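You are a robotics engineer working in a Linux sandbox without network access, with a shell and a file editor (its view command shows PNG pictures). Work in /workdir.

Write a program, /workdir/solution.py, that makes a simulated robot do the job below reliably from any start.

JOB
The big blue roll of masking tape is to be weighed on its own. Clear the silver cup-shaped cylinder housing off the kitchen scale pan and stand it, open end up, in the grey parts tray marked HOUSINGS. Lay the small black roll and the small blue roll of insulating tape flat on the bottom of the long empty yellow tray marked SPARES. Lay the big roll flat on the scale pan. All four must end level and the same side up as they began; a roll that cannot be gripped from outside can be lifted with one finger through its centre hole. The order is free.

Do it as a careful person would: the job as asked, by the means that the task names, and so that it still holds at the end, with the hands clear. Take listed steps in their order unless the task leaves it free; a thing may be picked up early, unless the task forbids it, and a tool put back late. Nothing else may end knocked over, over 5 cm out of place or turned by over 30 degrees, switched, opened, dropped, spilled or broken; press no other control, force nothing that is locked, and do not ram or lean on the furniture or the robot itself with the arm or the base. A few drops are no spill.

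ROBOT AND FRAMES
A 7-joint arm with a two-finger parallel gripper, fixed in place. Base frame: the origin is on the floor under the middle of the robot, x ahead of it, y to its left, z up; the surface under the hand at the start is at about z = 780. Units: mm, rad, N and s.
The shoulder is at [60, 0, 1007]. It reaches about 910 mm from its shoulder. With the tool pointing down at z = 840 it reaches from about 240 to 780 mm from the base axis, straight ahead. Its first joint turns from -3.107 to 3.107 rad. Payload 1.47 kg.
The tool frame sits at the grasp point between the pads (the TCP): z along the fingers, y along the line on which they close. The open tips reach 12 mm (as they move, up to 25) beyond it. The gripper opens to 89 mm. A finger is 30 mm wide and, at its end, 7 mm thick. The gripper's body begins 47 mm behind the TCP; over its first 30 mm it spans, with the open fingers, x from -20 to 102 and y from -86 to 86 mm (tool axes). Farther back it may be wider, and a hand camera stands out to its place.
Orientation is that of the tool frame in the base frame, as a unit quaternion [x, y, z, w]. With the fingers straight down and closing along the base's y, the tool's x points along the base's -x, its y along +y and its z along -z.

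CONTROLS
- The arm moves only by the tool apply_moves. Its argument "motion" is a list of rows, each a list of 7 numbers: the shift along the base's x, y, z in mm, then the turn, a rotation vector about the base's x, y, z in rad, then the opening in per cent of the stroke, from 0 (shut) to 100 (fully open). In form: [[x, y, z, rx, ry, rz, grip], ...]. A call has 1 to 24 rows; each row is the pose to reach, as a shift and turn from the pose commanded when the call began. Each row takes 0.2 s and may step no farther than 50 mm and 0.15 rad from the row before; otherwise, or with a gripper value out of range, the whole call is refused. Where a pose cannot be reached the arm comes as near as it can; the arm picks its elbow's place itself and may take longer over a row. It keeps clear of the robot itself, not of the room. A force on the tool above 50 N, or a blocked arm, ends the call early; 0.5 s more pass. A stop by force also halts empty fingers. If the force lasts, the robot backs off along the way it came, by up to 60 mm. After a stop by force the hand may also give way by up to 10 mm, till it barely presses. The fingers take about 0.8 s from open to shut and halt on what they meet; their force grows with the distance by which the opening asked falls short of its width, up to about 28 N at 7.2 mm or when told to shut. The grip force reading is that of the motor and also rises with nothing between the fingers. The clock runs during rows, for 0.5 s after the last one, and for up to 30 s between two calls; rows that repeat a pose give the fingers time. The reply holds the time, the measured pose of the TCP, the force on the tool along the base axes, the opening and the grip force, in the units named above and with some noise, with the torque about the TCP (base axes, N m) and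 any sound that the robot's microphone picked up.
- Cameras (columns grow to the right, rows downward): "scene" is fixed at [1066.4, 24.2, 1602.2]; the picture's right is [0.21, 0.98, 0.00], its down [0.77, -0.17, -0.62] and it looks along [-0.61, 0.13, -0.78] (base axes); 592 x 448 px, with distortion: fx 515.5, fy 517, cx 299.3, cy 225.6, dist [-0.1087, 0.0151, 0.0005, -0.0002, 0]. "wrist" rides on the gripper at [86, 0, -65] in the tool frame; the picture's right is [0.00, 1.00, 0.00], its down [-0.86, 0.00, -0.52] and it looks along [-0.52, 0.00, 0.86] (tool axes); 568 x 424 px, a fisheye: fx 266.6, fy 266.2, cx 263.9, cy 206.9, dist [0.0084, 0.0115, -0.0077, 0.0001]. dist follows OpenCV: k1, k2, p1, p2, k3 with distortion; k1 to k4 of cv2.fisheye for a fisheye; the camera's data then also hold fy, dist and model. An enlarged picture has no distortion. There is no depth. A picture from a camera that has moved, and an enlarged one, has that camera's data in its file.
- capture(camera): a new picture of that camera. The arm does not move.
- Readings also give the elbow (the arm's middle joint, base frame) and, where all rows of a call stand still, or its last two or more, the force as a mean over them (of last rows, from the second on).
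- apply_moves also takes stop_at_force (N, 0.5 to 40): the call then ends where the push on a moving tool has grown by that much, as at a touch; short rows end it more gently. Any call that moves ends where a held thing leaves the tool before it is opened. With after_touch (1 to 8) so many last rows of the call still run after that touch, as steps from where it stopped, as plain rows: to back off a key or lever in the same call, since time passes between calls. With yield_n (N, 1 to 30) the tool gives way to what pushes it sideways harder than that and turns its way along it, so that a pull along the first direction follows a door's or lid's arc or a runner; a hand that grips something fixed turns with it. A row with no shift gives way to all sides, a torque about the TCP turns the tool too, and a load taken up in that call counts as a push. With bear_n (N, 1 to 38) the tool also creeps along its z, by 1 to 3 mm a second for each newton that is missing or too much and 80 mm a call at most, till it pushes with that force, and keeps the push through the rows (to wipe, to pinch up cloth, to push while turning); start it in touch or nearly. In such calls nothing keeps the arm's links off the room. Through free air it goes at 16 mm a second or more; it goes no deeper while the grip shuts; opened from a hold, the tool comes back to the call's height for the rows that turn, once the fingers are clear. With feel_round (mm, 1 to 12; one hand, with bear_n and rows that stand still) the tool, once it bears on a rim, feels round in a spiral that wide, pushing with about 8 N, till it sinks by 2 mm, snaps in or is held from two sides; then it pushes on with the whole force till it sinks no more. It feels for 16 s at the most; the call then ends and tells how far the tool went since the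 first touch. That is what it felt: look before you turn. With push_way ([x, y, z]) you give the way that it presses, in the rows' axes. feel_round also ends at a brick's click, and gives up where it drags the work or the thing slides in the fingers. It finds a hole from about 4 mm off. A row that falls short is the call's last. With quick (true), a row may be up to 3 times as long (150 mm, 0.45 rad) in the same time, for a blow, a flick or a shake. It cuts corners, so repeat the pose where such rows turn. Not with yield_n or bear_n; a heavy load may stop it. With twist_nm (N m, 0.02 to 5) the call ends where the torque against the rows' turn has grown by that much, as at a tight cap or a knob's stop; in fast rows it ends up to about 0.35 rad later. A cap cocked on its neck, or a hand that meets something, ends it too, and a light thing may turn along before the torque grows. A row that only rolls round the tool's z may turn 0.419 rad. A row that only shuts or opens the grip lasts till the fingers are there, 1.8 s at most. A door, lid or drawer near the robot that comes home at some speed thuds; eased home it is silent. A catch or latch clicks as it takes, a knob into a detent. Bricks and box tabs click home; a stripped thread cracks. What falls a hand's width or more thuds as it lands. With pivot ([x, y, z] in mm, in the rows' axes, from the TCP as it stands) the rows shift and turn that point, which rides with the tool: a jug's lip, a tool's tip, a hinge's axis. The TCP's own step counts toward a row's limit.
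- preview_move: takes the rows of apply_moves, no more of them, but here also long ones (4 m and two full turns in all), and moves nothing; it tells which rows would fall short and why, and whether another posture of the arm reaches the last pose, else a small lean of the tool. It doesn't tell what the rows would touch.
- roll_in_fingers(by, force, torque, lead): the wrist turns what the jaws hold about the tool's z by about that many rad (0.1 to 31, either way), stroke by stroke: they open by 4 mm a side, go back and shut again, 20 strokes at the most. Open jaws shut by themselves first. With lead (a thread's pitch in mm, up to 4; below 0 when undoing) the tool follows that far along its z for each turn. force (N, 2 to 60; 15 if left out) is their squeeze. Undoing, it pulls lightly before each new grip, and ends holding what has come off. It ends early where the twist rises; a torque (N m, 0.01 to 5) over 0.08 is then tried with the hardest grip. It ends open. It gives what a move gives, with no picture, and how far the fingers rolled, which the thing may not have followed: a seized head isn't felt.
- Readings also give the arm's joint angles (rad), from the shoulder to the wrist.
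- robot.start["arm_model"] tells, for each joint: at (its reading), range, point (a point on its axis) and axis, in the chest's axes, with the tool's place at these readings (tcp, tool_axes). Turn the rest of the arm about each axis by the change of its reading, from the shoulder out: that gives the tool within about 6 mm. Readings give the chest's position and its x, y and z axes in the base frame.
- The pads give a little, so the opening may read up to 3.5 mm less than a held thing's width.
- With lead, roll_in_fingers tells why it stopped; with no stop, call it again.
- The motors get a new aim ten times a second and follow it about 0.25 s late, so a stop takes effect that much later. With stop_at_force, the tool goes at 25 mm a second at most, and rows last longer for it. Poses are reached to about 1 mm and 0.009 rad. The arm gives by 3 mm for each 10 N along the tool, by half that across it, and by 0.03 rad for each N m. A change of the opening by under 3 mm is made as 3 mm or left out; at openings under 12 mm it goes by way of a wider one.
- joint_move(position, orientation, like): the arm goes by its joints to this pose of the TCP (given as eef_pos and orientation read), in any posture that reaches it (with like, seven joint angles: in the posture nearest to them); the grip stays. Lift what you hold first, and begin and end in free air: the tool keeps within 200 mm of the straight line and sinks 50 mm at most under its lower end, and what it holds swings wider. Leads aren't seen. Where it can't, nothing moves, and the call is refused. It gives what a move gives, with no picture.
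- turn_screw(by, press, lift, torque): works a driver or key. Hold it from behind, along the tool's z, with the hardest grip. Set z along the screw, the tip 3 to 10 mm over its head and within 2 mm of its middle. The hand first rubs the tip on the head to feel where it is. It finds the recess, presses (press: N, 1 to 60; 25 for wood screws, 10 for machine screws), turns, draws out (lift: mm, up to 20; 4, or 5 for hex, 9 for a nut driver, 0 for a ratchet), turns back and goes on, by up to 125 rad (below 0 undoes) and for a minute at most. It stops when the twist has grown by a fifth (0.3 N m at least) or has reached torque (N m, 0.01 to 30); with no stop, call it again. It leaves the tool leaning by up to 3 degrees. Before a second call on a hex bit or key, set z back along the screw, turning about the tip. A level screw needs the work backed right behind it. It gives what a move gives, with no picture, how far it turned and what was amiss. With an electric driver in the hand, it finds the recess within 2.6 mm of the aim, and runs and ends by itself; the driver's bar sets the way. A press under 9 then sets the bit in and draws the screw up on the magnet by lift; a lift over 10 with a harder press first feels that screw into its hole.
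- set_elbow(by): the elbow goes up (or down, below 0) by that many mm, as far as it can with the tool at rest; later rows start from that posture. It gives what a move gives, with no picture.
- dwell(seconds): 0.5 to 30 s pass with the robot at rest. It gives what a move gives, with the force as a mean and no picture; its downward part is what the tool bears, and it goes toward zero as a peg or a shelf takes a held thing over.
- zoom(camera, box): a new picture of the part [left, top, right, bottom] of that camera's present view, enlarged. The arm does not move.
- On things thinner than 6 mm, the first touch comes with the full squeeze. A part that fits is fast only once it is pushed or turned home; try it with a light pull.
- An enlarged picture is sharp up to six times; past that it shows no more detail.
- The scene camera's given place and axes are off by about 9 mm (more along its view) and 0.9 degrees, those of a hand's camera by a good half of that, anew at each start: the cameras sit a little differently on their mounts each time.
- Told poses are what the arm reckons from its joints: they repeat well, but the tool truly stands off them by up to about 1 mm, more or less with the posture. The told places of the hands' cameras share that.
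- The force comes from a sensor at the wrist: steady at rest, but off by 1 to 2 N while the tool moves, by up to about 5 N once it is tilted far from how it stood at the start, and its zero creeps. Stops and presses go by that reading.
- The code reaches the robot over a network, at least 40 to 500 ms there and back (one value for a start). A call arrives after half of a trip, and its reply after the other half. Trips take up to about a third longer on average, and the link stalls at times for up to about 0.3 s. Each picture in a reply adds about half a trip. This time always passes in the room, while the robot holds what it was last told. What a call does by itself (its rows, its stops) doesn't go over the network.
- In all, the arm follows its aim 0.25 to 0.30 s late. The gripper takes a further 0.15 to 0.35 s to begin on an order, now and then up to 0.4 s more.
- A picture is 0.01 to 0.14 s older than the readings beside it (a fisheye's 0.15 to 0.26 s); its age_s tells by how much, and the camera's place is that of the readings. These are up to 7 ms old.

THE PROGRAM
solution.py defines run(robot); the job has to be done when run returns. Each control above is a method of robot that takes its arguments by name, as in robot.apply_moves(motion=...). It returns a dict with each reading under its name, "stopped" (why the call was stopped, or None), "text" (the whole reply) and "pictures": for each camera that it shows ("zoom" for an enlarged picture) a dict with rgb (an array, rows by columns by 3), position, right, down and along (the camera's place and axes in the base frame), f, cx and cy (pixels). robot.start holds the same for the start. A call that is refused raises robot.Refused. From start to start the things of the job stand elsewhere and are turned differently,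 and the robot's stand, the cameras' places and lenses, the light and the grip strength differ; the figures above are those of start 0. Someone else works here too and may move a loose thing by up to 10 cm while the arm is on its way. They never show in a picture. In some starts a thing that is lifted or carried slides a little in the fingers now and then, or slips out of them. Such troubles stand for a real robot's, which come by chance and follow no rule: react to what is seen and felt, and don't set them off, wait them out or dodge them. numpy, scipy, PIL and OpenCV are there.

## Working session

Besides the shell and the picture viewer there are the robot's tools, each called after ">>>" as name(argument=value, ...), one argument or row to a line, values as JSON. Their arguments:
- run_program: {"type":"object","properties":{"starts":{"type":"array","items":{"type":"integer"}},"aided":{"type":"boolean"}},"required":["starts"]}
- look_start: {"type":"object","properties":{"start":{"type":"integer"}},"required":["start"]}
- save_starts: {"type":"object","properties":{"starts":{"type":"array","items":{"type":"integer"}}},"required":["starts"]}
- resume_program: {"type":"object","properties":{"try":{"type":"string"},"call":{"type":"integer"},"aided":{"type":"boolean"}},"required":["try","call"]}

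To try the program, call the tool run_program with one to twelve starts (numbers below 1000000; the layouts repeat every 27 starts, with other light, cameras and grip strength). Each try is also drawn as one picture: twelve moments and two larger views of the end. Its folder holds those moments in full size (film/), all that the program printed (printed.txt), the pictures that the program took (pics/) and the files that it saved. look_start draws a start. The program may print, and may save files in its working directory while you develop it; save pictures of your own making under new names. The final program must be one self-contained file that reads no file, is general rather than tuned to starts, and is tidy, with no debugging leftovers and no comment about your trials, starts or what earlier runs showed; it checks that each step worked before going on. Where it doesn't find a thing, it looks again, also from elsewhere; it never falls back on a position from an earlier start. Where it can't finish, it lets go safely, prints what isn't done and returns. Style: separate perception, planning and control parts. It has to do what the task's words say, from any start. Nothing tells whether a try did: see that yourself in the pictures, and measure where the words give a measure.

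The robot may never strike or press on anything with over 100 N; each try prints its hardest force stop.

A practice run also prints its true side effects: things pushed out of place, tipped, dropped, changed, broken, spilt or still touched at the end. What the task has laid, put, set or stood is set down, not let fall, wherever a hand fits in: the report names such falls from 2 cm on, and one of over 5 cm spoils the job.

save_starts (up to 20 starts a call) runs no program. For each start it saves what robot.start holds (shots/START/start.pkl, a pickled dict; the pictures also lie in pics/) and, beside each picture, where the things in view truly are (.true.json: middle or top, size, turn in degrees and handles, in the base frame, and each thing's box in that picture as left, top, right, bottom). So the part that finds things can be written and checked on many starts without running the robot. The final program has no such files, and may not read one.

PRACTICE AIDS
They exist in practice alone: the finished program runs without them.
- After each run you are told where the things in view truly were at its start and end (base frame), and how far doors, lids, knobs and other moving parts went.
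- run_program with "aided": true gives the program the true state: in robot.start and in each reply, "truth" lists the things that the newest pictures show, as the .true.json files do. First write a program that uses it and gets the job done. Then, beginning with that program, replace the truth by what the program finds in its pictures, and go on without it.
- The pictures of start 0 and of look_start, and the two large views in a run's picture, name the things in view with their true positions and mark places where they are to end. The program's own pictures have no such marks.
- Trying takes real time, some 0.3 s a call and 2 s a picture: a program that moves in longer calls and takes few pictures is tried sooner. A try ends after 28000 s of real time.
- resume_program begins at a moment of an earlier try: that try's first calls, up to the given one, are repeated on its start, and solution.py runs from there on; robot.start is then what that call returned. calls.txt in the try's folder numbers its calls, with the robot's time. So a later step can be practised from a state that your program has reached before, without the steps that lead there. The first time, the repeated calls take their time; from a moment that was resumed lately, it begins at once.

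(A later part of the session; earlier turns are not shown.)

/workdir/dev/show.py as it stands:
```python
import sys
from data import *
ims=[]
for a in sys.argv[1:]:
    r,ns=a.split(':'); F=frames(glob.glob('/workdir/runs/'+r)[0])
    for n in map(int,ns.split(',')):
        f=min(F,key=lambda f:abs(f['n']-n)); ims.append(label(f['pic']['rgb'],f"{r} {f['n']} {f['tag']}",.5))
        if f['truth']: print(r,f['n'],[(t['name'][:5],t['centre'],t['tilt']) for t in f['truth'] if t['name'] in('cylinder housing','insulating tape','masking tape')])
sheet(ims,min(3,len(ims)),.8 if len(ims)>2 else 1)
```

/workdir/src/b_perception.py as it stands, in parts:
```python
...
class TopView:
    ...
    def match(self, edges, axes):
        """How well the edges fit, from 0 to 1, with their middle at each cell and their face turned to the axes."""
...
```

>>> run_program(
  starts=[108,109,110,111,112,113,114,115,116,117,118,119],
)

```text
start 108: the program ran to its end; ended at 207 s after 137 calls; force stops 0; side effects: none; picture: runs/014_start108/film.png
truly, at the start (base frame, mm): cylinder housing middle [600.0, 295.0, 810.0], turned 96.0 degrees; housings tray top [715.0, 165.0, 783.0], turned -90.0 degrees; insulating tape middle [518.0, 315.0, 807.0], turned -90.0 degrees; spares tray top [512.0, -25.0, 783.0], turned -170.0 degrees; insulating tape middle [520.0, 500.0, 789.0], turned -90.0 degrees; masking tape middle [520.0, 500.0, 792.0], turned -90.0 degrees; kitchen scale pan top [538.0, 280.0, 798.0], turned -90.0 degrees; parts tray middle [512.0, -25.0, 792.0], turned -170.0 degrees; coil spring middle [694.0, -130.0, 792.0], turned -70.0 degrees; coil spring middle [694.0, -81.0, 792.0], turned -90.0 degrees; piston middle [692.0, -21.0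, 794.0], turned -90.0 degrees; parts tray middle [714.0, -115.0, 788.0], turned -90.0 degrees; coil spring middle [732.0, -138.0, 792.0], turned -30.0 degrees; piston middle [692.0, 15.0, 794.0], turned -90.0 degrees; coil spring middle [732.0, -89.0, 792.0], turned -50.0 degrees; hose offcut middle [708.0, -258.0, 787.0], turned -30.0 degrees
truly, at the end (base frame, mm): cylinder housing middle [716.0, 189.0, 796.0], turned 137.0 degrees; housings tray top [715.0, 165.0, 783.0], turned -90.0 degrees; insulating tape middle [555.0, -17.0, 793.0], turned -112.0 degrees; spares tray top [512.0, -25.0, 783.0], turned -170.0 degrees; insulating tape middle [469.0, -31.0, 793.0], turned -109.0 degrees; masking tape middle [537.0, 280.0, 810.0], turned -173.0 degrees; kitchen scale pan top [538.0, 280.0, 798.0], turned -90.0 degrees; kitchen scale middle [520.0, 280.0, 789.0], turned -90.0 degrees; kitchen scale tare button middle [434.0, 225.0, 799.0], slid to -0.0 (shut 0.0, open 2.0); cylinder housing middle [692.0, 118.0, 796.0], turned -16.0 degrees; parts tray middle [715.0, 165.0, 791.0], turned -90.0 degrees; plug-in relay middle [752.0, 294.0, 789.0], turned -70.0 degrees; plug-in relay middle [771.0, 256.0, 789.0], turned -105.0 degrees; test ram middle [855.0, 165.0, 933.0], slid to 0.0 (shut 0.0, open 98.0); piston middle [692.0, 51.0, 794.0], turned -90.0 degrees; two-pole terminal block middle [730.0, 397.0, 787.0], turned -65.0 degrees
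truly, parts that move: kitchen scale tare button slides from 0 (shut) to 2 (open) mm: -0 at the start, -0 to -0 on the way, -0 at the end; test ram slides from 0 (shut) to 98 (open) mm: 0 at the start, 0 to 0 on the way, 0 at the end; cap feed button slides from 0 (shut) to 4 (open) mm: -0 at the start, -0 to -0 on the way, -0 at the end; relay test button slides from 0 (shut) to 4 (open) mm: -0 at the start, -0 to -0 on the way, -0 at the end
Done: all four things lie level in their places.

start 109: the program ran to its end; ended at 265 s after 158 calls; force stops 0; side effects: none; picture: runs/014_start109/film.png
truly, at the start (base frame, mm): cylinder housing middle [441.0, 192.0, 810.0], turned 35.0 degrees; housings tray top [665.0, 115.0, 783.0], turned -90.0 degrees; insulating tape middle [468.0, 265.0, 807.0], turned -90.0 degrees; spares tray top [432.0, -203.0, 783.0], turned 173.0 degrees; insulating tape middle [470.0, 450.0, 789.0], turned -90.0 degrees; masking tape middle [470.0, 450.0, 792.0], turned -90.0 degrees; kitchen scale pan top [488.0, 230.0, 798.0], turned -90.0 degrees; parts tray middle [432.0, -203.0, 792.0], turned 173.0 degrees; coil spring middle [644.0, -180.0, 792.0], turned -70.0 degrees; coil spring middle [644.0, -131.0, 792.0], turned -90.0 degrees; hose offcut middle [646.0, -262.0, 787.0], turned -80.0 degrees; parts tray middle [664.0, -165.0, 788.0], turned -90.0 degrees; piston middle [642.0, -71.0, 794.0], turned -90.0 degrees; coil spring middle [682.0, -188.0, 792.0], turned -30.0 degrees; coil spring middle [682.0, -139.0, 792.0], turned -50.0 degrees; piston middle [642.0, -35.0, 794.0], turned -90.0 degrees
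truly, at the end (base frame, mm): cylinder housing middle [664.0, 141.0, 796.0], turned 70.0 degrees; housings tray top [665.0, 115.0, 783.0], turned -90.0 degrees; insulating tape middle [476.0, -208.0, 793.0], turned -91.0 degrees; insulating tape middle [389.0, -198.0, 793.0], turned -108.0 degrees; masking tape middle [488.0, 230.0, 810.0], turned -167.0 degrees; kitchen scale pan top [488.0, 230.0, 798.0], turned -90.0 degrees; kitchen scale middle [470.0, 230.0, 789.0], turned -90.0 degrees; kitchen scale tare button middle [384.0, 175.0, 799.0], slid to -0.0 (shut 0.0, open 2.0); cylinder housing middle [642.0, 68.0, 796.0], turned -16.0 degrees; parts tray middle [665.0, 115.0, 791.0], turned -90.0 degrees; plug-in relay middle [702.0, 244.0, 789.0], turned -70.0 degrees; plug-in relay middle [721.0, 206.0, 789.0], turned -105.0 degrees; test ram middle [805.0, 115.0, 933.0], slid to 0.0 (shut 0.0, open 98.0); piston middle [642.0, 1.0, 794.0], turned -90.0 degrees; two-pole terminal block middle [680.0, 347.0, 787.0], turned -65.0 degrees; capacitor middle [642.0, 402.0, 796.0], turned -87.0 degrees
truly, parts that move: kitchen scale tare button slides from 0 (shut) to 2 (open) mm: -0 at the start, -0 to -0 on the way, -0 at the end; test ram slides from 0 (shut) to 98 (open) mm: 0 at the start, 0 to 0 on the way, 0 at the end; relay test button slides from 0 (shut) to 4 (open) mm: -0 at the start, -0 to -0 on the way, -0 at the end; cap feed button slides from 0 (shut) to 4 (open) mm: -0 at the start, -0 to -0 on the way, -0 at the end
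  [39] STOP stopped in row 3: the held thing left the tool; the commanded pose is now the measured one
The silver housing: it slipped out of the fingers.
Done: all four things lie level in their places.

start 110: the program ran to its end; ended at 230 s after 135 calls; force stops 0; side effects: none; picture: runs/014_start110/film.png
truly, at the start (base frame, mm): cylinder housing middle [489.0, 187.0, 810.0], turned -139.0 degrees; housings tray top [715.0, 115.0, 783.0], turned -90.0 degrees; insulating tape middle [518.0, 265.0, 807.0], turned -90.0 degrees; spares tray top [472.0, 15.0, 783.0], turned 17.0 degrees; insulating tape middle [520.0, 450.0, 789.0], turned -90.0 degrees; masking tape middle [520.0, 450.0, 792.0], turned -90.0 degrees; kitchen scale pan top [538.0, 230.0, 798.0], turned -90.0 degrees; kitchen scale middle [520.0, 230.0, 789.0], turned -90.0 degrees; kitchen scale tare button middle [434.0, 175.0, 799.0], slid to -0.0 (shut 0.0, open 2.0); parts tray middle [472.0, 15.0, 792.0], turned 17.0 degrees; cylinder housing middle [692.0, 68.0, 796.0], turned -16.0 degrees; parts tray middle [715.0, 115.0, 791.0], turned -90.0 degrees; capacitor middle [692.0, 402.0, 796.0], turned -87.0 degrees; plug-in relay middle [752.0, 244.0, 789.0], turned -70.0 degrees; two-pole terminal block middle [730.0, 347.0, 787.0], turned -65.0 degrees; plug-in relay middle [771.0, 206.0, 789.0], turned -105.0 degrees
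truly, at the end (base frame, mm): cylinder housing middle [717.0, 141.0, 796.0], turned -67.0 degrees; housings tray top [715.0, 115.0, 783.0], turned -90.0 degrees; insulating tape middle [514.0, 28.0, 793.0], turned -115.0 degrees; spares tray top [472.0, 15.0, 783.0], turned 17.0 degrees; insulating tape middle [430.0, 3.0, 793.0], turned -108.0 degrees; masking tape middle [537.0, 230.0, 810.0], turned -180.0 degrees; kitchen scale pan top [538.0, 230.0, 798.0], turned -90.0 degrees; kitchen scale middle [520.0, 230.0, 789.0], turned -90.0 degrees; kitchen scale tare button middle [434.0, 175.0, 799.0], slid to -0.0 (shut 0.0, open 2.0); cylinder housing middle [692.0, 68.0, 796.0], turned -16.0 degrees; parts tray middle [472.0, 15.0, 792.0], turned 17.0 degrees; parts tray middle [715.0, 115.0, 791.0], turned -90.0 degrees; plug-in relay middle [752.0, 244.0, 789.0], turned -70.0 degrees; plug-in relay middle [771.0, 206.0, 789.0], turned -105.0 degrees; piston middle [692.0, 1.0, 794.0], turned -90.0 degrees; test ram middle [855.0, 115.0, 933.0], slid to 0.0 (shut 0.0, open 98.0)
truly, parts that move: kitchen scale tare button slides from 0 (shut) to 2 (open) mm: -0 at the start, -0 to -0 on the way, -0 at the end; test ram slides from 0 (shut) to 98 (open) mm: 0 at the start, 0 to 0 on the way, 0 at the end; cap feed button slides from 0 (shut) to 4 (open) mm: -0 at the start, -0 to -0 on the way, -0 at the end; relay test button slides from 0 (shut) to 4 (open) mm: -0 at the start, -0 to -0 on the way, -0 at the end
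Done: all four things lie level in their places.

start 111: the program ran to its end; ended at 218 s after 141 calls; force stops 0; side effects: none; picture: runs/014_start111/film.png
truly, at the start (base frame, mm): cylinder housing middle [633.0, 233.0, 810.0], turned 94.0 degrees; housings tray top [782.0, 116.0, 783.0], turned -166.0 degrees; insulating tape middle [568.0, 265.0, 807.0], turned -90.0 degrees; spares tray top [561.0, -67.0, 783.0], turned 84.0 degrees; insulating tape middle [570.0, 450.0, 789.0], turned -90.0 degrees; masking tape middle [570.0, 450.0, 792.0], turned -90.0 degrees; kitchen scale pan top [588.0, 230.0, 798.0], turned -90.0 degrees; kitchen scale tare button middle [484.0, 175.0, 799.0], slid to -0.0 (shut 0.0, open 2.0); kitchen scale middle [570.0, 230.0, 789.0], turned -90.0 degrees; capacitor middle [742.0, 402.0, 796.0], turned -87.0 degrees; relay middle [742.0, 477.0, 791.0], turned -87.0 degrees
truly, at the end (base frame, mm): cylinder housing middle [779.0, 116.0, 796.0], turned 146.0 degrees; housings tray top [782.0, 116.0, 783.0], turned -166.0 degrees; insulating tape middle [565.0, -23.0, 793.0], turned -75.0 degrees; spares tray top [561.0, -67.0, 783.0], turned 84.0 degrees; insulating tape middle [557.0, -111.0, 793.0], turned -172.0 degrees; masking tape middle [588.0, 232.0, 810.0], turned -174.0 degrees; kitchen scale pan top [588.0, 230.0, 798.0], turned -90.0 degrees; kitchen scale middle [570.0, 230.0, 789.0], turned -90.0 degrees; kitchen scale tare button middle [484.0, 175.0, 799.0], slid to -0.0 (shut 0.0, open 2.0); cylinder housing middle [731.0, 127.0, 796.0], turned -92.0 degrees; parts tray middle [782.0, 116.0, 791.0], turned -166.0 degrees; plug-in relay middle [802.0, 245.0, 789.0], turned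 -70.0 degrees; plug-in relay middle [821.0, 206.0, 789.0], turned -105.0 degrees; piston middle [742.0, 1.0, 794.0], turned -90.0 degrees; test ram middle [905.0, 115.0, 933.0], slid to 0.0 (shut 0.0, open 98.0); two-pole terminal block middle [780.0, 347.0, 787.0], turned -65.0 degrees
truly, parts that move: kitchen scale tare button slides from 0 (shut) to 2 (open) mm: -0 at the start, -0 to -0 on the way, -0 at the end; test ram slides from 0 (shut) to 98 (open) mm: 0 at the start, 0 to 0 on the way, 0 at the end; relay test button slides from 0 (shut) to 4 (open) mm: -0 at the start, -0 to -0 on the way, -0 at the end
Done: all four things lie level in their places.

start 112: the program ran to its end; ended at 330 s after 187 calls; force stops 0; side effects: none; picture: runs/014_start112/film.png
truly, at the start (base frame, mm): cylinder housing middle [462.0, 132.0, 810.0], turned -146.0 degrees; housings tray top [715.0, 65.0, 783.0], turned -90.0 degrees; insulating tape middle [518.0, 215.0, 807.0], turned -90.0 degrees; spares tray top [464.0, -98.0, 783.0], turned 65.0 degrees; insulating tape middle [520.0, 400.0, 789.0], turned -90.0 degrees; masking tape middle [520.0, 400.0, 792.0], turned -90.0 degrees; kitchen scale pan top [538.0, 180.0, 798.0], turned -90.0 degrees; kitchen scale middle [520.0, 180.0, 789.0], turned -90.0 degrees; kitchen scale tare button middle [434.0, 125.0, 799.0], slid to -0.0 (shut 0.0, open 2.0); capacitor middle [692.0, 352.0, 796.0], turned -87.0 degrees; relay middle [692.0, 427.0, 791.0], turned -87.0 degrees; circuit board middle [705.0, 390.0, 783.0], turned -87.0 degrees; two-pole terminal block middle [730.0, 297.0, 787.0], turned -65.0 degrees; three-pole terminal block middle [724.0, 388.0, 791.0], turned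 -87.0 degrees; plug-in relay middle [752.0, 195.0, 789.0], turned -70.0 degrees; plug-in relay middle [771.0, 156.0, 789.0], turned -105.0 degrees
truly, at the end (base frame, mm): cylinder housing middle [718.0, 86.0, 796.0], turned -52.0 degrees; housings tray top [715.0, 65.0, 783.0], turned -90.0 degrees; insulating tape middle [482.0, -57.0, 793.0], turned -49.0 degrees; spares tray top [464.0, -98.0, 783.0], turned 65.0 degrees; insulating tape middle [445.0, -138.0, 793.0], turned -148.0 degrees; masking tape middle [537.0, 181.0, 810.0], turned -164.0 degrees; kitchen scale pan top [538.0, 180.0, 798.0], turned -90.0 degrees; kitchen scale middle [520.0, 180.0, 789.0], turned -90.0 degrees; kitchen scale tare button middle [434.0, 125.0, 799.0], slid to -0.0 (shut 0.0, open 2.0); cylinder housing middle [692.0, 18.0, 796.0], turned -16.0 degrees; parts tray middle [715.0, 65.0, 791.0], turned -90.0 degrees; plug-in relay middle [752.0, 195.0, 789.0], turned -70.0 degrees; plug-in relay middle [771.0, 156.0, 789.0], turned -105.0 degrees; piston middle [692.0, -49.0, 794.0], turned -90.0 degrees; test ram middle [855.0, 65.0, 933.0], slid to 0.0 (shut 0.0, open 98.0); parts tray middle [464.0, -98.0, 792.0], turned 65.0 degrees
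truly, parts that move: kitchen scale tare button slides from 0 (shut) to 2 (open) mm: -0 at the start, -0 to -0 on the way, -0 at the end; test ram slides from 0 (shut) to 98 (open) mm: 0 at the start, 0 to 0 on the way, 0 at the end; relay test button slides from 0 (shut) to 4 (open) mm: -0 at the start, -0 to -0 on the way, -0 at the end
Done: all four things lie level in their places.

start 113: the program ran to its end; ended at 216 s after 146 calls; force stops 0; side effects: none; picture: runs/014_start113/film.png
truly, at the start (base frame, mm): cylinder housing middle [477.0, 173.0, 810.0], turned 172.0 degrees; housings tray top [715.0, 115.0, 783.0], turned -90.0 degrees; insulating tape middle [518.0, 265.0, 807.0], turned -90.0 degrees; spares tray top [522.0, -101.0, 783.0], turned 167.0 degrees; insulating tape middle [520.0, 450.0, 789.0], turned -90.0 degrees; masking tape middle [520.0, 450.0, 792.0], turned -90.0 degrees; kitchen scale pan top [538.0, 230.0, 798.0], turned -90.0 degrees; parts tray middle [522.0, -101.0, 792.0], turned 167.0 degrees; kitchen scale tare button middle [434.0, 175.0, 799.0], slid to -0.0 (shut 0.0, open 2.0); kitchen scale middle [520.0, 230.0, 789.0], turned -90.0 degrees; piston middle [692.0, 1.0, 794.0], turned -90.0 degrees; piston middle [692.0, -35.0, 794.0], turned -90.0 degrees; cylinder housing middle [692.0, 68.0, 796.0], turned -16.0 degrees; piston middle [692.0, -71.0, 794.0], turned -90.0 degrees; parts tray middle [712.0, -35.0, 788.0], turned -90.0 degrees; coil spring middle [694.0, -131.0, 792.0], turned -90.0 degrees
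truly, at the end (base frame, mm): cylinder housing middle [713.0, 138.0, 796.0], turned 170.0 degrees; housings tray top [715.0, 115.0, 783.0], turned -90.0 degrees; insulating tape middle [479.0, -90.0, 793.0], turned -89.0 degrees; spares tray top [522.0, -101.0, 783.0], turned 167.0 degrees; insulating tape middle [565.0, -109.0, 793.0], turned -52.0 degrees; masking tape middle [538.0, 230.0, 810.0], turned 179.0 degrees; kitchen scale pan top [538.0, 230.0, 798.0], turned -90.0 degrees; kitchen scale middle [520.0, 230.0, 789.0], turned -90.0 degrees; kitchen scale tare button middle [434.0, 175.0, 799.0], slid to -0.0 (shut 0.0, open 2.0); cylinder housing middle [692.0, 68.0, 796.0], turned -16.0 degrees; parts tray middle [715.0, 115.0, 791.0], turned -90.0 degrees; plug-in relay middle [752.0, 244.0, 789.0], turned -70.0 degrees; plug-in relay middle [771.0, 206.0, 789.0], turned -105.0 degrees; piston middle [692.0, 1.0, 794.0], turned -90.0 degrees; test ram middle [855.0, 115.0, 933.0], slid to 0.0 (shut 0.0, open 98.0); two-pole terminal block middle [730.0, 347.0, 787.0], turned -65.0 degrees
truly, parts that move: kitchen scale tare button slides from 0 (shut) to 2 (open) mm: -0 at the start, -0 to -0 on the way, -0 at the end; test ram slides from 0 (shut) to 98 (open) mm: 0 at the start, 0 to 0 on the way, 0 at the end; cap feed button slides from 0 (shut) to 4 (open) mm: -0 at the start, -0 to -0 on the way, -0 at the end; relay test button slides from 0 (shut) to 4 (open) mm: -0 at the start, -0 to -0 on the way, -0 at the end
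Done: all four things lie level in their places.

start 114: the program ran to its end; ended at 202 s after 132 calls; force stops 0; side effects: none; picture: runs/014_start114/film.png
truly, at the start (base frame, mm): cylinder housing middle [544.0, 171.0, 810.0], turned -101.0 degrees; housings tray top [765.0, 115.0, 783.0], turned -90.0 degrees; insulating tape middle [568.0, 265.0, 807.0], turned -90.0 degrees; spares tray top [603.0, -37.0, 783.0], turned -104.0 degrees; insulating tape middle [570.0, 450.0, 789.0], turned -90.0 degrees; masking tape middle [570.0, 450.0, 792.0], turned -90.0 degrees; kitchen scale pan top [588.0, 230.0, 798.0], turned -90.0 degrees; kitchen scale tare button middle [484.0, 175.0, 799.0], slid to -0.0 (shut 0.0, open 2.0); kitchen scale middle [570.0, 230.0, 789.0], turned -90.0 degrees
truly, at the end (base frame, mm): cylinder housing middle [759.0, 135.0, 796.0], turned -31.0 degrees; housings tray top [765.0, 115.0, 783.0], turned -90.0 degrees; insulating tape middle [613.0, 6.0, 793.0], turned -46.0 degrees; spares tray top [603.0, -37.0, 783.0], turned -104.0 degrees; insulating tape middle [591.0, -80.0, 793.0], turned -40.0 degrees; masking tape middle [587.0, 229.0, 810.0], turned -167.0 degrees; kitchen scale pan top [588.0, 230.0, 798.0], turned -90.0 degrees; kitchen scale middle [570.0, 230.0, 789.0], turned -90.0 degrees; kitchen scale tare button middle [484.0, 175.0, 799.0], slid to -0.0 (shut 0.0, open 2.0); cylinder housing middle [742.0, 68.0, 796.0], turned -16.0 degrees; parts tray middle [765.0, 115.0, 791.0], turned -90.0 degrees; plug-in relay middle [802.0, 244.0, 789.0], turned -70.0 degrees; parts tray middle [603.0, -37.0, 792.0], turned -104.0 degrees; plug-in relay middle [821.0, 206.0, 789.0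], turned -105.0 degrees; piston middle [742.0, 1.0, 794.0], turned -90.0 degrees; test ram middle [905.0, 115.0, 933.0], slid to 0.0 (shut 0.0, open 98.0)
truly, parts that move: kitchen scale tare button slides from 0 (shut) to 2 (open) mm: -0 at the start, -0 to -0 on the way, -0 at the end; test ram slides from 0 (shut) to 98 (open) mm: 0 at the start, 0 to 0 on the way, 0 at the end; relay test button slides from 0 (shut) to 4 (open) mm: -0 at the start, -0 to -0 on the way, -0 at the end
Done: all four things lie level in their places.

start 115: the program ran to its end; ended at 268 s after 139 calls; force stops 0; side effects: none; picture: runs/014_start115/film.png
truly, at the start (base frame, mm): cylinder housing middle [596.0, 241.0, 810.0], turned -158.0 degrees; housings tray top [715.0, 115.0, 783.0], turned -90.0 degrees; insulating tape middle [518.0, 265.0, 807.0], turned -90.0 degrees; spares tray top [496.0, -204.0, 783.0], turned -148.0 degrees; insulating tape middle [520.0, 450.0, 789.0], turned -90.0 degrees; masking tape middle [520.0, 450.0, 792.0], turned -90.0 degrees; kitchen scale pan top [538.0, 230.0, 798.0], turned -90.0 degrees; kitchen scale tare button middle [434.0, 175.0, 799.0], slid to -0.0 (shut 0.0, open 2.0); kitchen scale middle [520.0, 230.0, 789.0], turned -90.0 degrees; cylinder housing middle [692.0, 68.0, 796.0], turned -16.0 degrees; piston middle [692.0, 1.0, 794.0], turned -90.0 degrees; parts tray middle [715.0, 115.0, 791.0], turned -90.0 degrees; piston middle [692.0, -35.0, 794.0], turned -90.0 degrees; parts tray middle [496.0, -204.0, 792.0], turned -148.0 degrees; piston middle [692.0, -71.0, 794.0], turned -90.0 degrees; piston middle [732.0, 1.0, 794.0], turned -90.0 degrees
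truly, at the end (base frame, mm): cylinder housing middle [716.0, 137.0, 796.0], turned -22.0 degrees; housings tray top [715.0, 115.0, 783.0], turned -90.0 degrees; insulating tape middle [534.0, -179.0, 793.0], turned -70.0 degrees; spares tray top [496.0, -204.0, 783.0], turned -148.0 degrees; insulating tape middle [460.0, -229.0, 793.0], turned -171.0 degrees; masking tape middle [537.0, 230.0, 810.0], turned 180.0 degrees; kitchen scale pan top [538.0, 230.0, 798.0], turned -90.0 degrees; kitchen scale middle [520.0, 230.0, 789.0], turned -90.0 degrees; kitchen scale tare button middle [434.0, 175.0, 799.0], slid to -0.0 (shut 0.0, open 2.0); cylinder housing middle [692.0, 68.0, 796.0], turned -16.0 degrees; parts tray middle [715.0, 115.0, 791.0], turned -90.0 degrees; plug-in relay middle [752.0, 244.0, 789.0], turned -70.0 degrees; plug-in relay middle [771.0, 206.0, 789.0], turned -105.0 degrees; piston middle [692.0, 1.0, 794.0], turned -90.0 degrees; test ram middle [855.0, 115.0, 933.0], slid to 0.0 (shut 0.0, open 98.0); two-pole terminal block middle [730.0, 347.0, 787.0], turned -65.0 degrees
truly, parts that move: kitchen scale tare button slides from 0 (shut) to 2 (open) mm: -0 at the start, -0 to -0 on the way, -0 at the end; test ram slides from 0 (shut) to 98 (open) mm: 0 at the start, 0 to 0 on the way, 0 at the end; cap feed button slides from 0 (shut) to 4 (open) mm: -0 at the start, -0 to -0 on the way, -0 at the end; relay test button slides from 0 (shut) to 4 (open) mm: -0 at the start, -0 to -0 on the way, -0 at the end
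Done: all four things lie level in their places.

start 116: the program ran to its end; ended at 247 s after 137 calls; force stops 0; side effects: none; picture: runs/014_start116/film.png
truly, at the start (base frame, mm): cylinder housing middle [595.0, 195.0, 810.0], turned 16.0 degrees; housings tray top [740.0, 126.0, 783.0], turned 175.0 degrees; insulating tape middle [518.0, 265.0, 807.0], turned -90.0 degrees; spares tray top [527.0, -213.0, 783.0], turned 79.0 degrees; insulating tape middle [520.0, 450.0, 789.0], turned -90.0 degrees; masking tape middle [520.0, 450.0, 792.0], turned -90.0 degrees; kitchen scale pan top [538.0, 230.0, 798.0], turned -90.0 degrees; kitchen scale tare button middle [434.0, 175.0, 799.0], slid to -0.0 (shut 0.0, open 2.0); kitchen scale middle [520.0, 230.0, 789.0], turned -90.0 degrees; cylinder housing middle [695.0, 153.0, 796.0], turned -111.0 degrees; capacitor middle [692.0, 402.0, 796.0], turned -87.0 degrees; two-pole terminal block middle [730.0, 347.0, 787.0], turned -65.0 degrees
truly, at the end (base frame, mm): cylinder housing middle [740.0, 116.0, 796.0], turned 27.0 degrees; housings tray top [740.0, 126.0, 783.0], turned 175.0 degrees; insulating tape middle [534.0, -169.0, 793.0], turned -20.0 degrees; spares tray top [527.0, -213.0, 783.0], turned 79.0 degrees; insulating tape middle [520.0, -256.0, 793.0], turned -117.0 degrees; masking tape middle [538.0, 230.0, 810.0], turned -162.0 degrees; kitchen scale pan top [538.0, 230.0, 798.0], turned -90.0 degrees; kitchen scale middle [520.0, 230.0, 789.0], turned -90.0 degrees; kitchen scale tare button middle [434.0, 175.0, 799.0], slid to -0.0 (shut 0.0, open 2.0); cylinder housing middle [695.0, 153.0, 796.0], turned -111.0 degrees; parts tray middle [740.0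, 126.0, 791.0], turned 175.0 degrees; plug-in relay middle [752.0, 244.0, 789.0], turned -70.0 degrees; plug-in relay middle [771.0, 206.0, 789.0], turned -105.0 degrees; piston middle [692.0, 1.0, 794.0], turned -90.0 degrees; test ram middle [855.0, 115.0, 933.0], slid to 0.0 (shut 0.0, open 98.0); two-pole terminal block middle [730.0, 347.0, 787.0], turned -65.0 degrees
truly, parts that move: kitchen scale tare button slides from 0 (shut) to 2 (open) mm: -0 at the start, -0 to -0 on the way, -0 at the end; test ram slides from 0 (shut) to 98 (open) mm: 0 at the start, 0 to 0 on the way, 0 at the end; cap feed button slides from 0 (shut) to 4 (open) mm: -0 at the start, -0 to -0 on the way, -0 at the end; relay test button slides from 0 (shut) to 4 (open) mm: -0 at the start, -0 to -0 on the way, -0 at the end; spring feed button slides from 0 (shut) to 4 (open) mm: -0 at the start, -0 to -0 on the way, -0 at the end; outer right cupboard door turns from 0 (shut) to 100 (open) degrees: 0 at the start, 0 to 0 on the way, 0 at the end
Done: all four things lie level in their places.

start 117: the program ran to its end; ended at 256 s after 157 calls; force stops 0; side effects: none; picture: runs/014_start117/film.png
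truly, at the start (base frame, mm): cylinder housing middle [532.0, 174.0, 810.0], turned -19.0 degrees; housings tray top [665.0, 115.0, 783.0], turned -90.0 degrees; insulating tape middle [468.0, 265.0, 807.0], turned -90.0 degrees; spares tray top [489.0, -209.0, 783.0], turned 19.0 degrees; insulating tape middle [470.0, 450.0, 789.0], turned -90.0 degrees; masking tape middle [470.0, 450.0, 792.0], turned -90.0 degrees; kitchen scale pan top [488.0, 230.0, 798.0], turned -90.0 degrees; kitchen scale tare button middle [384.0, 175.0, 799.0], slid to -0.0 (shut 0.0, open 2.0); kitchen scale middle [470.0, 230.0, 789.0], turned -90.0 degrees; capacitor middle [642.0, 402.0, 796.0], turned -87.0 degrees; cylinder housing middle [642.0, 68.0, 796.0], turned -16.0 degrees; parts tray middle [665.0, 115.0, 791.0], turned -90.0 degrees; two-pole terminal block middle [680.0, 347.0, 787.0], turned -65.0 degrees; plug-in relay middle [702.0, 245.0, 789.0], turned -70.0 degrees; plug-in relay middle [721.0, 206.0, 789.0], turned -105.0 degrees; circuit board middle [655.0, 440.0, 783.0], turned -87.0 degrees
truly, at the end (base frame, mm): cylinder housing middle [666.0, 138.0, 796.0], turned 21.0 degrees; housings tray top [665.0, 115.0, 783.0], turned -90.0 degrees; insulating tape middle [530.0, -194.0, 793.0], turned -79.0 degrees; spares tray top [489.0, -209.0, 783.0], turned 19.0 degrees; insulating tape middle [448.0, -223.0, 793.0], turned -73.0 degrees; masking tape middle [488.0, 231.0, 810.0], turned 175.0 degrees; kitchen scale pan top [488.0, 230.0, 798.0], turned -90.0 degrees; kitchen scale middle [470.0, 230.0, 789.0], turned -90.0 degrees; kitchen scale tare button middle [384.0, 175.0, 799.0], slid to -0.0 (shut 0.0, open 2.0); cylinder housing middle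 [642.0, 68.0, 796.0], turned -16.0 degrees; parts tray middle [665.0, 115.0, 791.0], turned -90.0 degrees; plug-in relay middle [702.0, 245.0, 789.0], turned -70.0 degrees; plug-in relay middle [721.0, 206.0, 789.0], turned -105.0 degrees; test ram middle [805.0, 115.0, 933.0], slid to 0.0 (shut 0.0, open 98.0); piston middle [642.0, 1.0, 794.0], turned -90.0 degrees; two-pole terminal block middle [680.0, 347.0, 787.0], turned -65.0 degrees
truly, parts that move: kitchen scale tare button slides from 0 (shut) to 2 (open) mm: -0 at the start, -0 to -0 on the way, -0 at the end; test ram slides from 0 (shut) to 98 (open) mm: 0 at the start, 0 to 0 on the way, 0 at the end; relay test button slides from 0 (shut) to 4 (open) mm: -0 at the start, -0 to -0 on the way, -0 at the end; cap feed button slides from 0 (shut) to 4 (open) mm: -0 at the start, -0 to -0 on the way, -0 at the end
  [118] STOP stopped in row 6: the held thing left the tool; the commanded pose is now the measured one
The small blue roll: it slipped out of the fingers.
Done: all four things lie level in their places.

start 118: the program ran to its end; ended at 268 s after 138 calls; force stops 0; side effects: none; picture: runs/014_start118/film.png
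truly, at the start (base frame, mm): cylinder housing middle [520.0, 124.0, 810.0], turned -74.0 degrees; housings tray top [715.0, 65.0, 783.0], turned -90.0 degrees; insulating tape middle [518.0, 215.0, 807.0], turned -90.0 degrees; spares tray top [483.0, -166.0, 783.0], turned -27.0 degrees; insulating tape middle [520.0, 400.0, 789.0], turned -90.0 degrees; masking tape middle [520.0, 400.0, 792.0], turned -90.0 degrees; kitchen scale pan top [538.0, 180.0, 798.0], turned -90.0 degrees; kitchen scale tare button middle [434.0, 125.0, 799.0], slid to -0.0 (shut 0.0, open 2.0); kitchen scale middle [520.0, 180.0, 789.0], turned -90.0 degrees
truly, at the end (base frame, mm): cylinder housing middle [715.0, 89.0, 796.0], turned -20.0 degrees; housings tray top [715.0, 65.0, 783.0], turned -90.0 degrees; insulating tape middle [445.0, -146.0, 793.0], turned -131.0 degrees; spares tray top [483.0, -166.0, 783.0], turned -27.0 degrees; insulating tape middle [523.0, -186.0, 793.0], turned -128.0 degrees; masking tape middle [537.0, 181.0, 810.0], turned 170.0 degrees; kitchen scale pan top [538.0, 180.0, 798.0], turned -90.0 degrees; kitchen scale middle [520.0, 180.0, 789.0], turned -90.0 degrees; kitchen scale tare button middle [434.0, 125.0, 799.0], slid to -0.0 (shut 0.0, open 2.0); cylinder housing middle [692.0, 18.0, 796.0], turned -16.0 degrees; parts tray middle [715.0, 65.0, 791.0], turned -90.0 degrees; plug-in relay middle [752.0, 194.0, 789.0], turned -70.0 degrees; plug-in relay middle [771.0, 156.0, 789.0], turned -105.0 degrees; piston middle [692.0, -49.0, 794.0], turned -90.0 degrees; test ram middle [855.0, 65.0, 933.0], slid to 0.0 (shut 0.0, open 98.0); two-pole terminal block middle [730.0, 297.0, 787.0], turned -65.0 degrees
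truly, parts that move: kitchen scale tare button slides from 0 (shut) to 2 (open) mm: -0 at the start, -0 to -0 on the way, -0 at the end; test ram slides from 0 (shut) to 98 (open) mm: 0 at the start, 0 to 0 on the way, 0 at the end; cap feed button slides from 0 (shut) to 4 (open) mm: -0 at the start, -0 to -0 on the way, -0 at the end; relay test button slides from 0 (shut) to 4 (open) mm: -0 at the start, -0 to -0 on the way, -0 at the end
Done: all four things lie level in their places.

start 119: the program ran to its end; ended at 250 s after 140 calls; force stops 0; side effects: none; picture: runs/014_start119/film.png
truly, at the start (base frame, mm): cylinder housing middle [637.0, 281.0, 810.0], turned 89.0 degrees; housings tray top [765.0, 115.0, 783.0], turned -90.0 degrees; insulating tape middle [568.0, 265.0, 807.0], turned -90.0 degrees; spares tray top [539.0, -98.0, 783.0], turned 146.0 degrees; insulating tape middle [570.0, 450.0, 789.0], turned -90.0 degrees; masking tape middle [570.0, 450.0, 792.0], turned -90.0 degrees; kitchen scale pan top [588.0, 230.0, 798.0], turned -90.0 degrees; kitchen scale tare button middle [484.0, 175.0, 799.0], slid to -0.0 (shut 0.0, open 2.0); parts tray middle [539.0, -98.0, 792.0], turned 146.0 degrees; kitchen scale middle [570.0, 230.0, 789.0], turned -90.0 degrees; cylinder housing middle [742.0, 68.0, 796.0], turned -16.0 degrees; piston middle [742.0, 1.0, 794.0], turned -90.0 degrees; piston middle [742.0, -35.0, 794.0], turned -90.0 degrees; piston middle [742.0, -71.0, 794.0], turned -90.0 degrees; parts tray middle [765.0, 115.0, 791.0], turned -90.0 degrees; parts tray middle [762.0, -35.0, 788.0], turned -90.0 degrees
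truly, at the end (base frame, mm): cylinder housing middle [759.0, 135.0, 796.0], turned -163.0 degrees; housings tray top [765.0, 115.0, 783.0], turned -90.0 degrees; insulating tape middle [503.0, -73.0, 793.0], turned -144.0 degrees; spares tray top [539.0, -98.0, 783.0], turned 146.0 degrees; insulating tape middle [577.0, -121.0, 793.0], turned -68.0 degrees; masking tape middle [588.0, 230.0, 810.0], turned -167.0 degrees; kitchen scale pan top [588.0, 230.0, 798.0], turned -90.0 degrees; kitchen scale middle [570.0, 230.0, 789.0], turned -90.0 degrees; kitchen scale tare button middle [484.0, 175.0, 799.0], slid to -0.0 (shut 0.0, open 2.0); cylinder housing middle [742.0, 68.0, 796.0], turned -16.0 degrees; parts tray middle [765.0, 115.0, 791.0], turned -90.0 degrees; plug-in relay middle [802.0, 244.0, 789.0], turned -70.0 degrees; plug-in relay middle [821.0, 206.0, 789.0], turned -105.0 degrees; piston middle [742.0, 1.0, 794.0], turned -90.0 degrees; test ram middle [905.0, 115.0, 933.0], slid to 0.0 (shut 0.0, open 98.0); two-pole terminal block middle [780.0, 347.0, 787.0], turned -65.0 degrees
truly, parts that move: kitchen scale tare button slides from 0 (shut) to 2 (open) mm: -0 at the start, -0 to -0 on the way, -0 at the end; test ram slides from 0 (shut) to 98 (open) mm: 0 at the start, 0 to 0 on the way, 0 at the end; relay test button slides from 0 (shut) to 4 (open) mm: -0 at the start, -0 to -0 on the way, -0 at the end
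Done: all four things lie level in their places.
```

```bash
cd /workdir; grep -v None runs/014_start112/notes.txt | grep '_hover\|_lower\|_search\|_inspect\|survey\|calib' | cut -c1-140; cat > dev/marg.py <<'E'
import sys,glob,re,collections,numpy as np
Q=collections.defaultdict(list)
for r in sys.argv[1:]:
  for d in sorted(glob.glob(f'/workdir/runs/{r}_*')):
    cur=None
    for l in open(d+'/notes.txt'):
        w=d[-3:]+l[:l.index(']')+1]
        if m:=re.match(r"\[\d+\] note (.*?): \('q([\d.]+)",l): Q['q '+m[1]].append((float(m[2]),w))
        if m:=re.match(r"\[\d+\] _grip_\w+ (.*?):",l): cur=m[1]
        if m:=re.search(r"depth ([-\d.]+) tilt ([\d.]+)",l): Q['depth '+cur].append((float(m[1]),w)); Q['tilt '+cur].append((float(m[2]),w))
        if m:=re.search(r"foot-floor ([-\d.]+)",l): Q['foot '+cur].append((float(m[1]),w))
for k in sorted(Q):
    v=sorted(Q[k]); print('%-24s'%k,len(v),v[:2],v[len(v)//2][0],v[-1:])
E
python3 dev/marg.py 014
```

```text
[13] calibrate : ([3.8, 2.1, 2.1], [-0.1, 0.7, 0.3])
[46] survey : {'big blue roll': [519.5, 399.9], 'small blue roll': [519.4, 399.5], 'silver housing': [461.2, 131.8], 'small black roll': [51
[53] _hover silver housing: ([462.6, 131.8, 824.3], 'twist -0.35 lean 0.00 op 60')
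[65] _lower : foot-floor 3.6 force [0.1, -0.1, 0.7]
[76] _hover small black roll: ([518.1, 214.7, 820.8], 'twist -0.79 lean 0.00 op 82')
[88] _lower : foot-floor 1.1 force [0.1, 0.0, 0.5]
[99] _hover big blue roll: ([485.9, 370.2, 810.0], 'twist -1.57 lean 0.00 op 36')
[115] _lower : foot-floor 0.2 force [0.2, -0.1, 0.2]
[129] _hover small blue roll: ([516.7, 395.9, 802.8], 'twist -0.52 lean 0.00 op 82')
[142] _lower : foot-floor 1.4 force [0.2, -0.2, 0.5]
[155] _inspect : 
[162] _hover big blue roll: ([447.3, 166.1, 828.0], 'twist -1.47 lean 0.00 op 36')
[173] _lower : foot-floor -0.6 force [0.2, 0.1, 0.4]
[186] _inspect : 
depth big blue roll      39 [(7.4, '114[89]'), (7.5, '109[115]')] 12.7 [(19.0, '112[168]')]
depth silver housing     37 [(19.6, '111[48]'), (20.8, '111[42]')] 23.6 [(26.2, '109[59]')]
depth small black roll   36 [(12.4, '108[67]'), (16.1, '115[69]')] 16.7 [(17.8, '109[79]')]
depth small blue roll    38 [(2.8, '111[125]'), (13.3, '118[122]')] 16.2 [(16.8, '112[140]')]
foot big blue roll       13 [(-0.6, '112[173]'), (-0.3, '114[91]')] 0.1 [(0.6, '119[99]')]
foot silver housing      12 [(1.3, '111[50]'), (1.3, '118[47]')] 2.6 [(3.9, '109[64]')]
foot small black roll    12 [(0.4, '108[69]'), (0.5, '118[70]')] 1.1 [(2.2, '109[88]')]
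foot small blue roll     12 [(0.4, '110[121]'), (0.6, '118[124]')] 1.0 [(1.5, '113[132]')]
q HOUSINGS tray          50 [(0.47, '113[21]'), (0.53, '117[19]')] 0.69 [(0.8, '108[27]')]
q SPARES tray            74 [(0.51, '112[140]'), (0.55, '111[125]')] 0.75 [(0.87, '115[25]')]
q big blue roll          65 [(0.64, '111[104]'), (0.66, '109[121]')] 0.8 [(0.9, '115[138]')]
q black housing          38 [(0.44, '117[42]'), (0.46, '113[44]')] 0.56 [(0.7, '115[30]')]
q scale                  51 [(0.36, '112[155]'), (0.41, '112[113]')] 0.56 [(0.69, '108[76]')]
q silver housing         82 [(0.53, '111[41]'), (0.53, '112[56]')] 0.74 [(0.85, '115[135]')]
q small black roll       116 [(0.6, '112[140]'), (0.7, '111[16]')] 0.85 [(0.95, '115[57]')]
q small blue roll        101 [(0.6, '112[132]'), (0.62, '113[122]')] 0.81 [(0.92, '115[132]')]
tilt big blue roll       39 [(0.0, '108[88]'), (0.0, '111[92]')] 0.1 [(0.7, '114[89]')]
tilt silver housing      37 [(0.3, '114[39]'), (0.5, '110[39]')] 1.9 [(3.9, '117[36]')]
tilt small black roll    36 [(0.1, '109[79]'), (0.1, '109[82]')] 0.3 [(0.6, '112[83]')]
tilt small blue roll     38 [(0.0, '113[123]'), (0.0, '115[119]')] 0.3 [(0.6, '112[133]')]
```

```bash
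cd /workdir; grep 'note scale\|note big' runs/014_start112/notes.txt | cut -c1-110; cd dev; python3 show.py 014_start112:19,22,95,113,155,186
```

```text
[13] note big blue roll: ('q0.74 sh1.00', [519.5, 399.9, 805.0], 0.0)
[16] note scale: None
[19] note scale: None
[22] note scale: None
[25] note scale: None
[28] note scale: None
[31] note scale: None
[34] note scale: None
[37] note scale: None
[40] note scale: None
[43] note scale: None
[46] note scale: ('q0.46 sh0.76', [519.6, 179.9, 798.0], -0.1)
[95] note scale: ('q0.47 sh0.93', [519.0, 179.8, 798.0], 0.0)
[98] note big blue roll: ('q0.70 sh0.88', [520.2, 400.0, 805.0], 0.0)
[113] note scale: ('q0.41 sh0.50', [518.8, 179.3, 798.0], 0.4)
[119] note big blue roll: ('q0.69 sh0.86', [536.2, 180.1, 823.0], 0.0)
[155] note scale: ('q0.36 sh0.94', [518.7, 179.9, 798.0], -0.0)
[155] note big blue roll: ('q0.77 sh1.00', [489.9, 180.0, 823.0], 0.0)
[155] note big blue roll: ('q0.77 sh1.00', [489.9, 180.0, 823.0], 0.0)
[158] note scale: ('q0.52 sh0.57', [518.7, 179.9, 798.0], -0.0)
[158] note big blue roll: ('q0.77 sh1.00', [489.9, 180.0, 823.0], 0.0)
[161] note big blue roll: ('q0.70 sh0.86', [490.5, 179.9, 823.0], 0.0)
[171] note scale: ('q0.51 sh0.82', [519.6, 180.2, 798.0], 0.1)
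[177] note big blue roll: ('q0.70 sh0.85', [537.6, 180.8, 823.0], 0.0)
[186] note scale: ('q0.48 sh0.93', [519.3, 179.9, 798.0], -0.0)
[186] note big blue roll: ('q0.75 sh1.00', [537.4, 180.7, 823.0], 0.0)
[186] note big blue roll: ('q0.75 sh1.00', [537.4, 180.7, 823.0], 0.0)
```

View /workdir/dev/v.png

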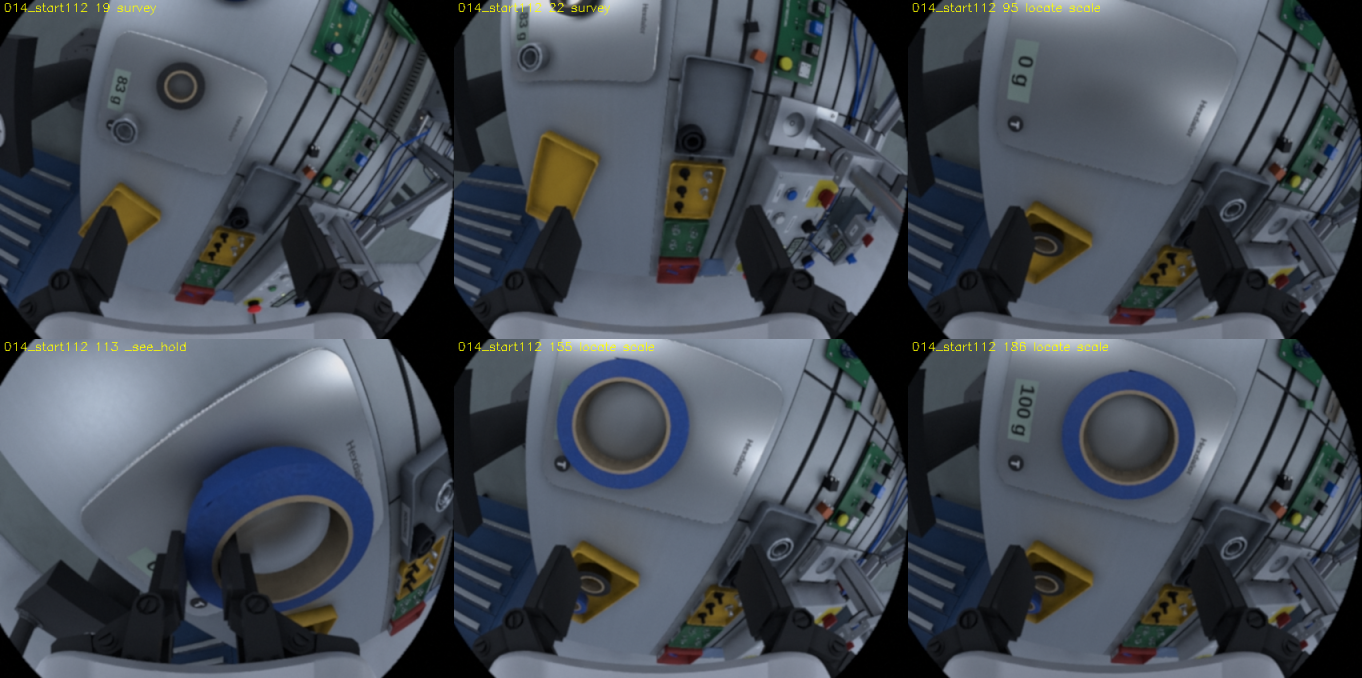

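>>> run_program(
  starts=[112],
  aided=true,
)

```text
start 112: the program ran to its end; ended at 284 s after 156 calls; force stops 0; side effects: none; picture: runs/015_start112/film.png
truly, at the start (base frame, mm): cylinder housing middle [462.0, 132.0, 810.0], turned -146.0 degrees; housings tray top [715.0, 65.0, 783.0], turned -90.0 degrees; insulating tape middle [518.0, 215.0, 807.0], turned -90.0 degrees; spares tray top [464.0, -98.0, 783.0], turned 65.0 degrees; insulating tape middle [520.0, 400.0, 789.0], turned -90.0 degrees; masking tape middle [520.0, 400.0, 792.0], turned -90.0 degrees; kitchen scale pan top [538.0, 180.0, 798.0], turned -90.0 degrees; kitchen scale middle [520.0, 180.0, 789.0], turned -90.0 degrees; kitchen scale tare button middle [434.0, 125.0, 799.0], slid to -0.0 (shut 0.0, open 2.0); capacitor middle [692.0, 352.0, 796.0], turned -87.0 degrees; relay middle [692.0, 427.0, 791.0], turned -87.0 degrees; circuit board middle [705.0, 390.0, 783.0], turned -87.0 degrees; two-pole terminal block middle [730.0, 297.0, 787.0], turned -65.0 degrees; three-pole terminal block middle [724.0, 388.0, 791.0], turned -87.0 degrees; plug-in relay middle [752.0, 195.0, 789.0], turned -70.0 degrees; plug-in relay middle [771.0, 156.0, 789.0], turned -105.0 degrees
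truly, at the end (base frame, mm): cylinder housing middle [717.0, 87.0, 796.0], turned -49.0 degrees; housings tray top [715.0, 65.0, 783.0], turned -90.0 degrees; insulating tape middle [482.0, -58.0, 793.0], turned -48.0 degrees; spares tray top [464.0, -98.0, 783.0], turned 65.0 degrees; insulating tape middle [445.0, -138.0, 793.0], turned -148.0 degrees; masking tape middle [536.0, 181.0, 810.0], turned -163.0 degrees; kitchen scale pan top [538.0, 180.0, 798.0], turned -90.0 degrees; kitchen scale middle [520.0, 180.0, 789.0], turned -90.0 degrees; kitchen scale tare button middle [434.0, 125.0, 799.0], slid to -0.0 (shut 0.0, open 2.0); cylinder housing middle [692.0, 18.0, 796.0], turned -16.0 degrees; parts tray middle [715.0, 65.0, 791.0], turned -90.0 degrees; plug-in relay middle [752.0, 195.0, 789.0], turned -70.0 degrees; plug-in relay middle [771.0, 156.0, 789.0], turned -105.0 degrees; piston middle [692.0, -49.0, 794.0], turned -90.0 degrees; test ram middle [855.0, 65.0, 933.0], slid to 0.0 (shut 0.0, open 98.0); parts tray middle [464.0, -98.0, 792.0], turned 65.0 degrees
truly, parts that move: kitchen scale tare button slides from 0 (shut) to 2 (open) mm: -0 at the start, -0 to -0 on the way, -0 at the end; test ram slides from 0 (shut) to 98 (open) mm: 0 at the start, 0 to 0 on the way, 0 at the end; relay test button slides from 0 (shut) to 4 (open) mm: -0 at the start, -0 to -0 on the way, -0 at the end
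Done: all four things lie level in their places.
```

>>> save_starts(
  starts=[1000,1001,1002,1003,1004,1005,1006,1007,1008,1009,1010,1011,1012,1013,1014,1015,1016,1017,1018,1019],
)

```text
shots/1000: start.pkl, pics/000_scene.true.json, pics/000_wrist.true.json
shots/1001: start.pkl, pics/000_scene.true.json, pics/000_wrist.true.json
shots/1002: start.pkl, pics/000_scene.true.json, pics/000_wrist.true.json
shots/1003: start.pkl, pics/000_scene.true.json, pics/000_wrist.true.json
shots/1004: start.pkl, pics/000_scene.true.json, pics/000_wrist.true.json
shots/1005: start.pkl, pics/000_scene.true.json, pics/000_wrist.true.json
shots/1006: start.pkl, pics/000_scene.true.json, pics/000_wrist.true.json
shots/1007: start.pkl, pics/000_scene.true.json, pics/000_wrist.true.json
shots/1008: start.pkl, pics/000_scene.true.json, pics/000_wrist.true.json
shots/1009: start.pkl, pics/000_scene.true.json, pics/000_wrist.true.json
shots/1010: start.pkl, pics/000_scene.true.json, pics/000_wrist.true.json
shots/1011: start.pkl, pics/000_scene.true.json, pics/000_wrist.true.json
shots/1012: start.pkl, pics/000_scene.true.json, pics/000_wrist.true.json
shots/1013: start.pkl, pics/000_scene.true.json, pics/000_wrist.true.json
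shots/1014: start.pkl, pics/000_scene.true.json, pics/000_wrist.true.json
shots/1015: start.pkl, pics/000_scene.true.json, pics/000_wrist.true.json
shots/1016: start.pkl, pics/000_scene.true.json, pics/000_wrist.true.json
shots/1017: start.pkl, pics/000_scene.true.json, pics/000_wrist.true.json
shots/1018: start.pkl, pics/000_scene.true.json, pics/000_wrist.true.json
shots/1019: start.pkl, pics/000_scene.true.json, pics/000_wrist.true.json
```

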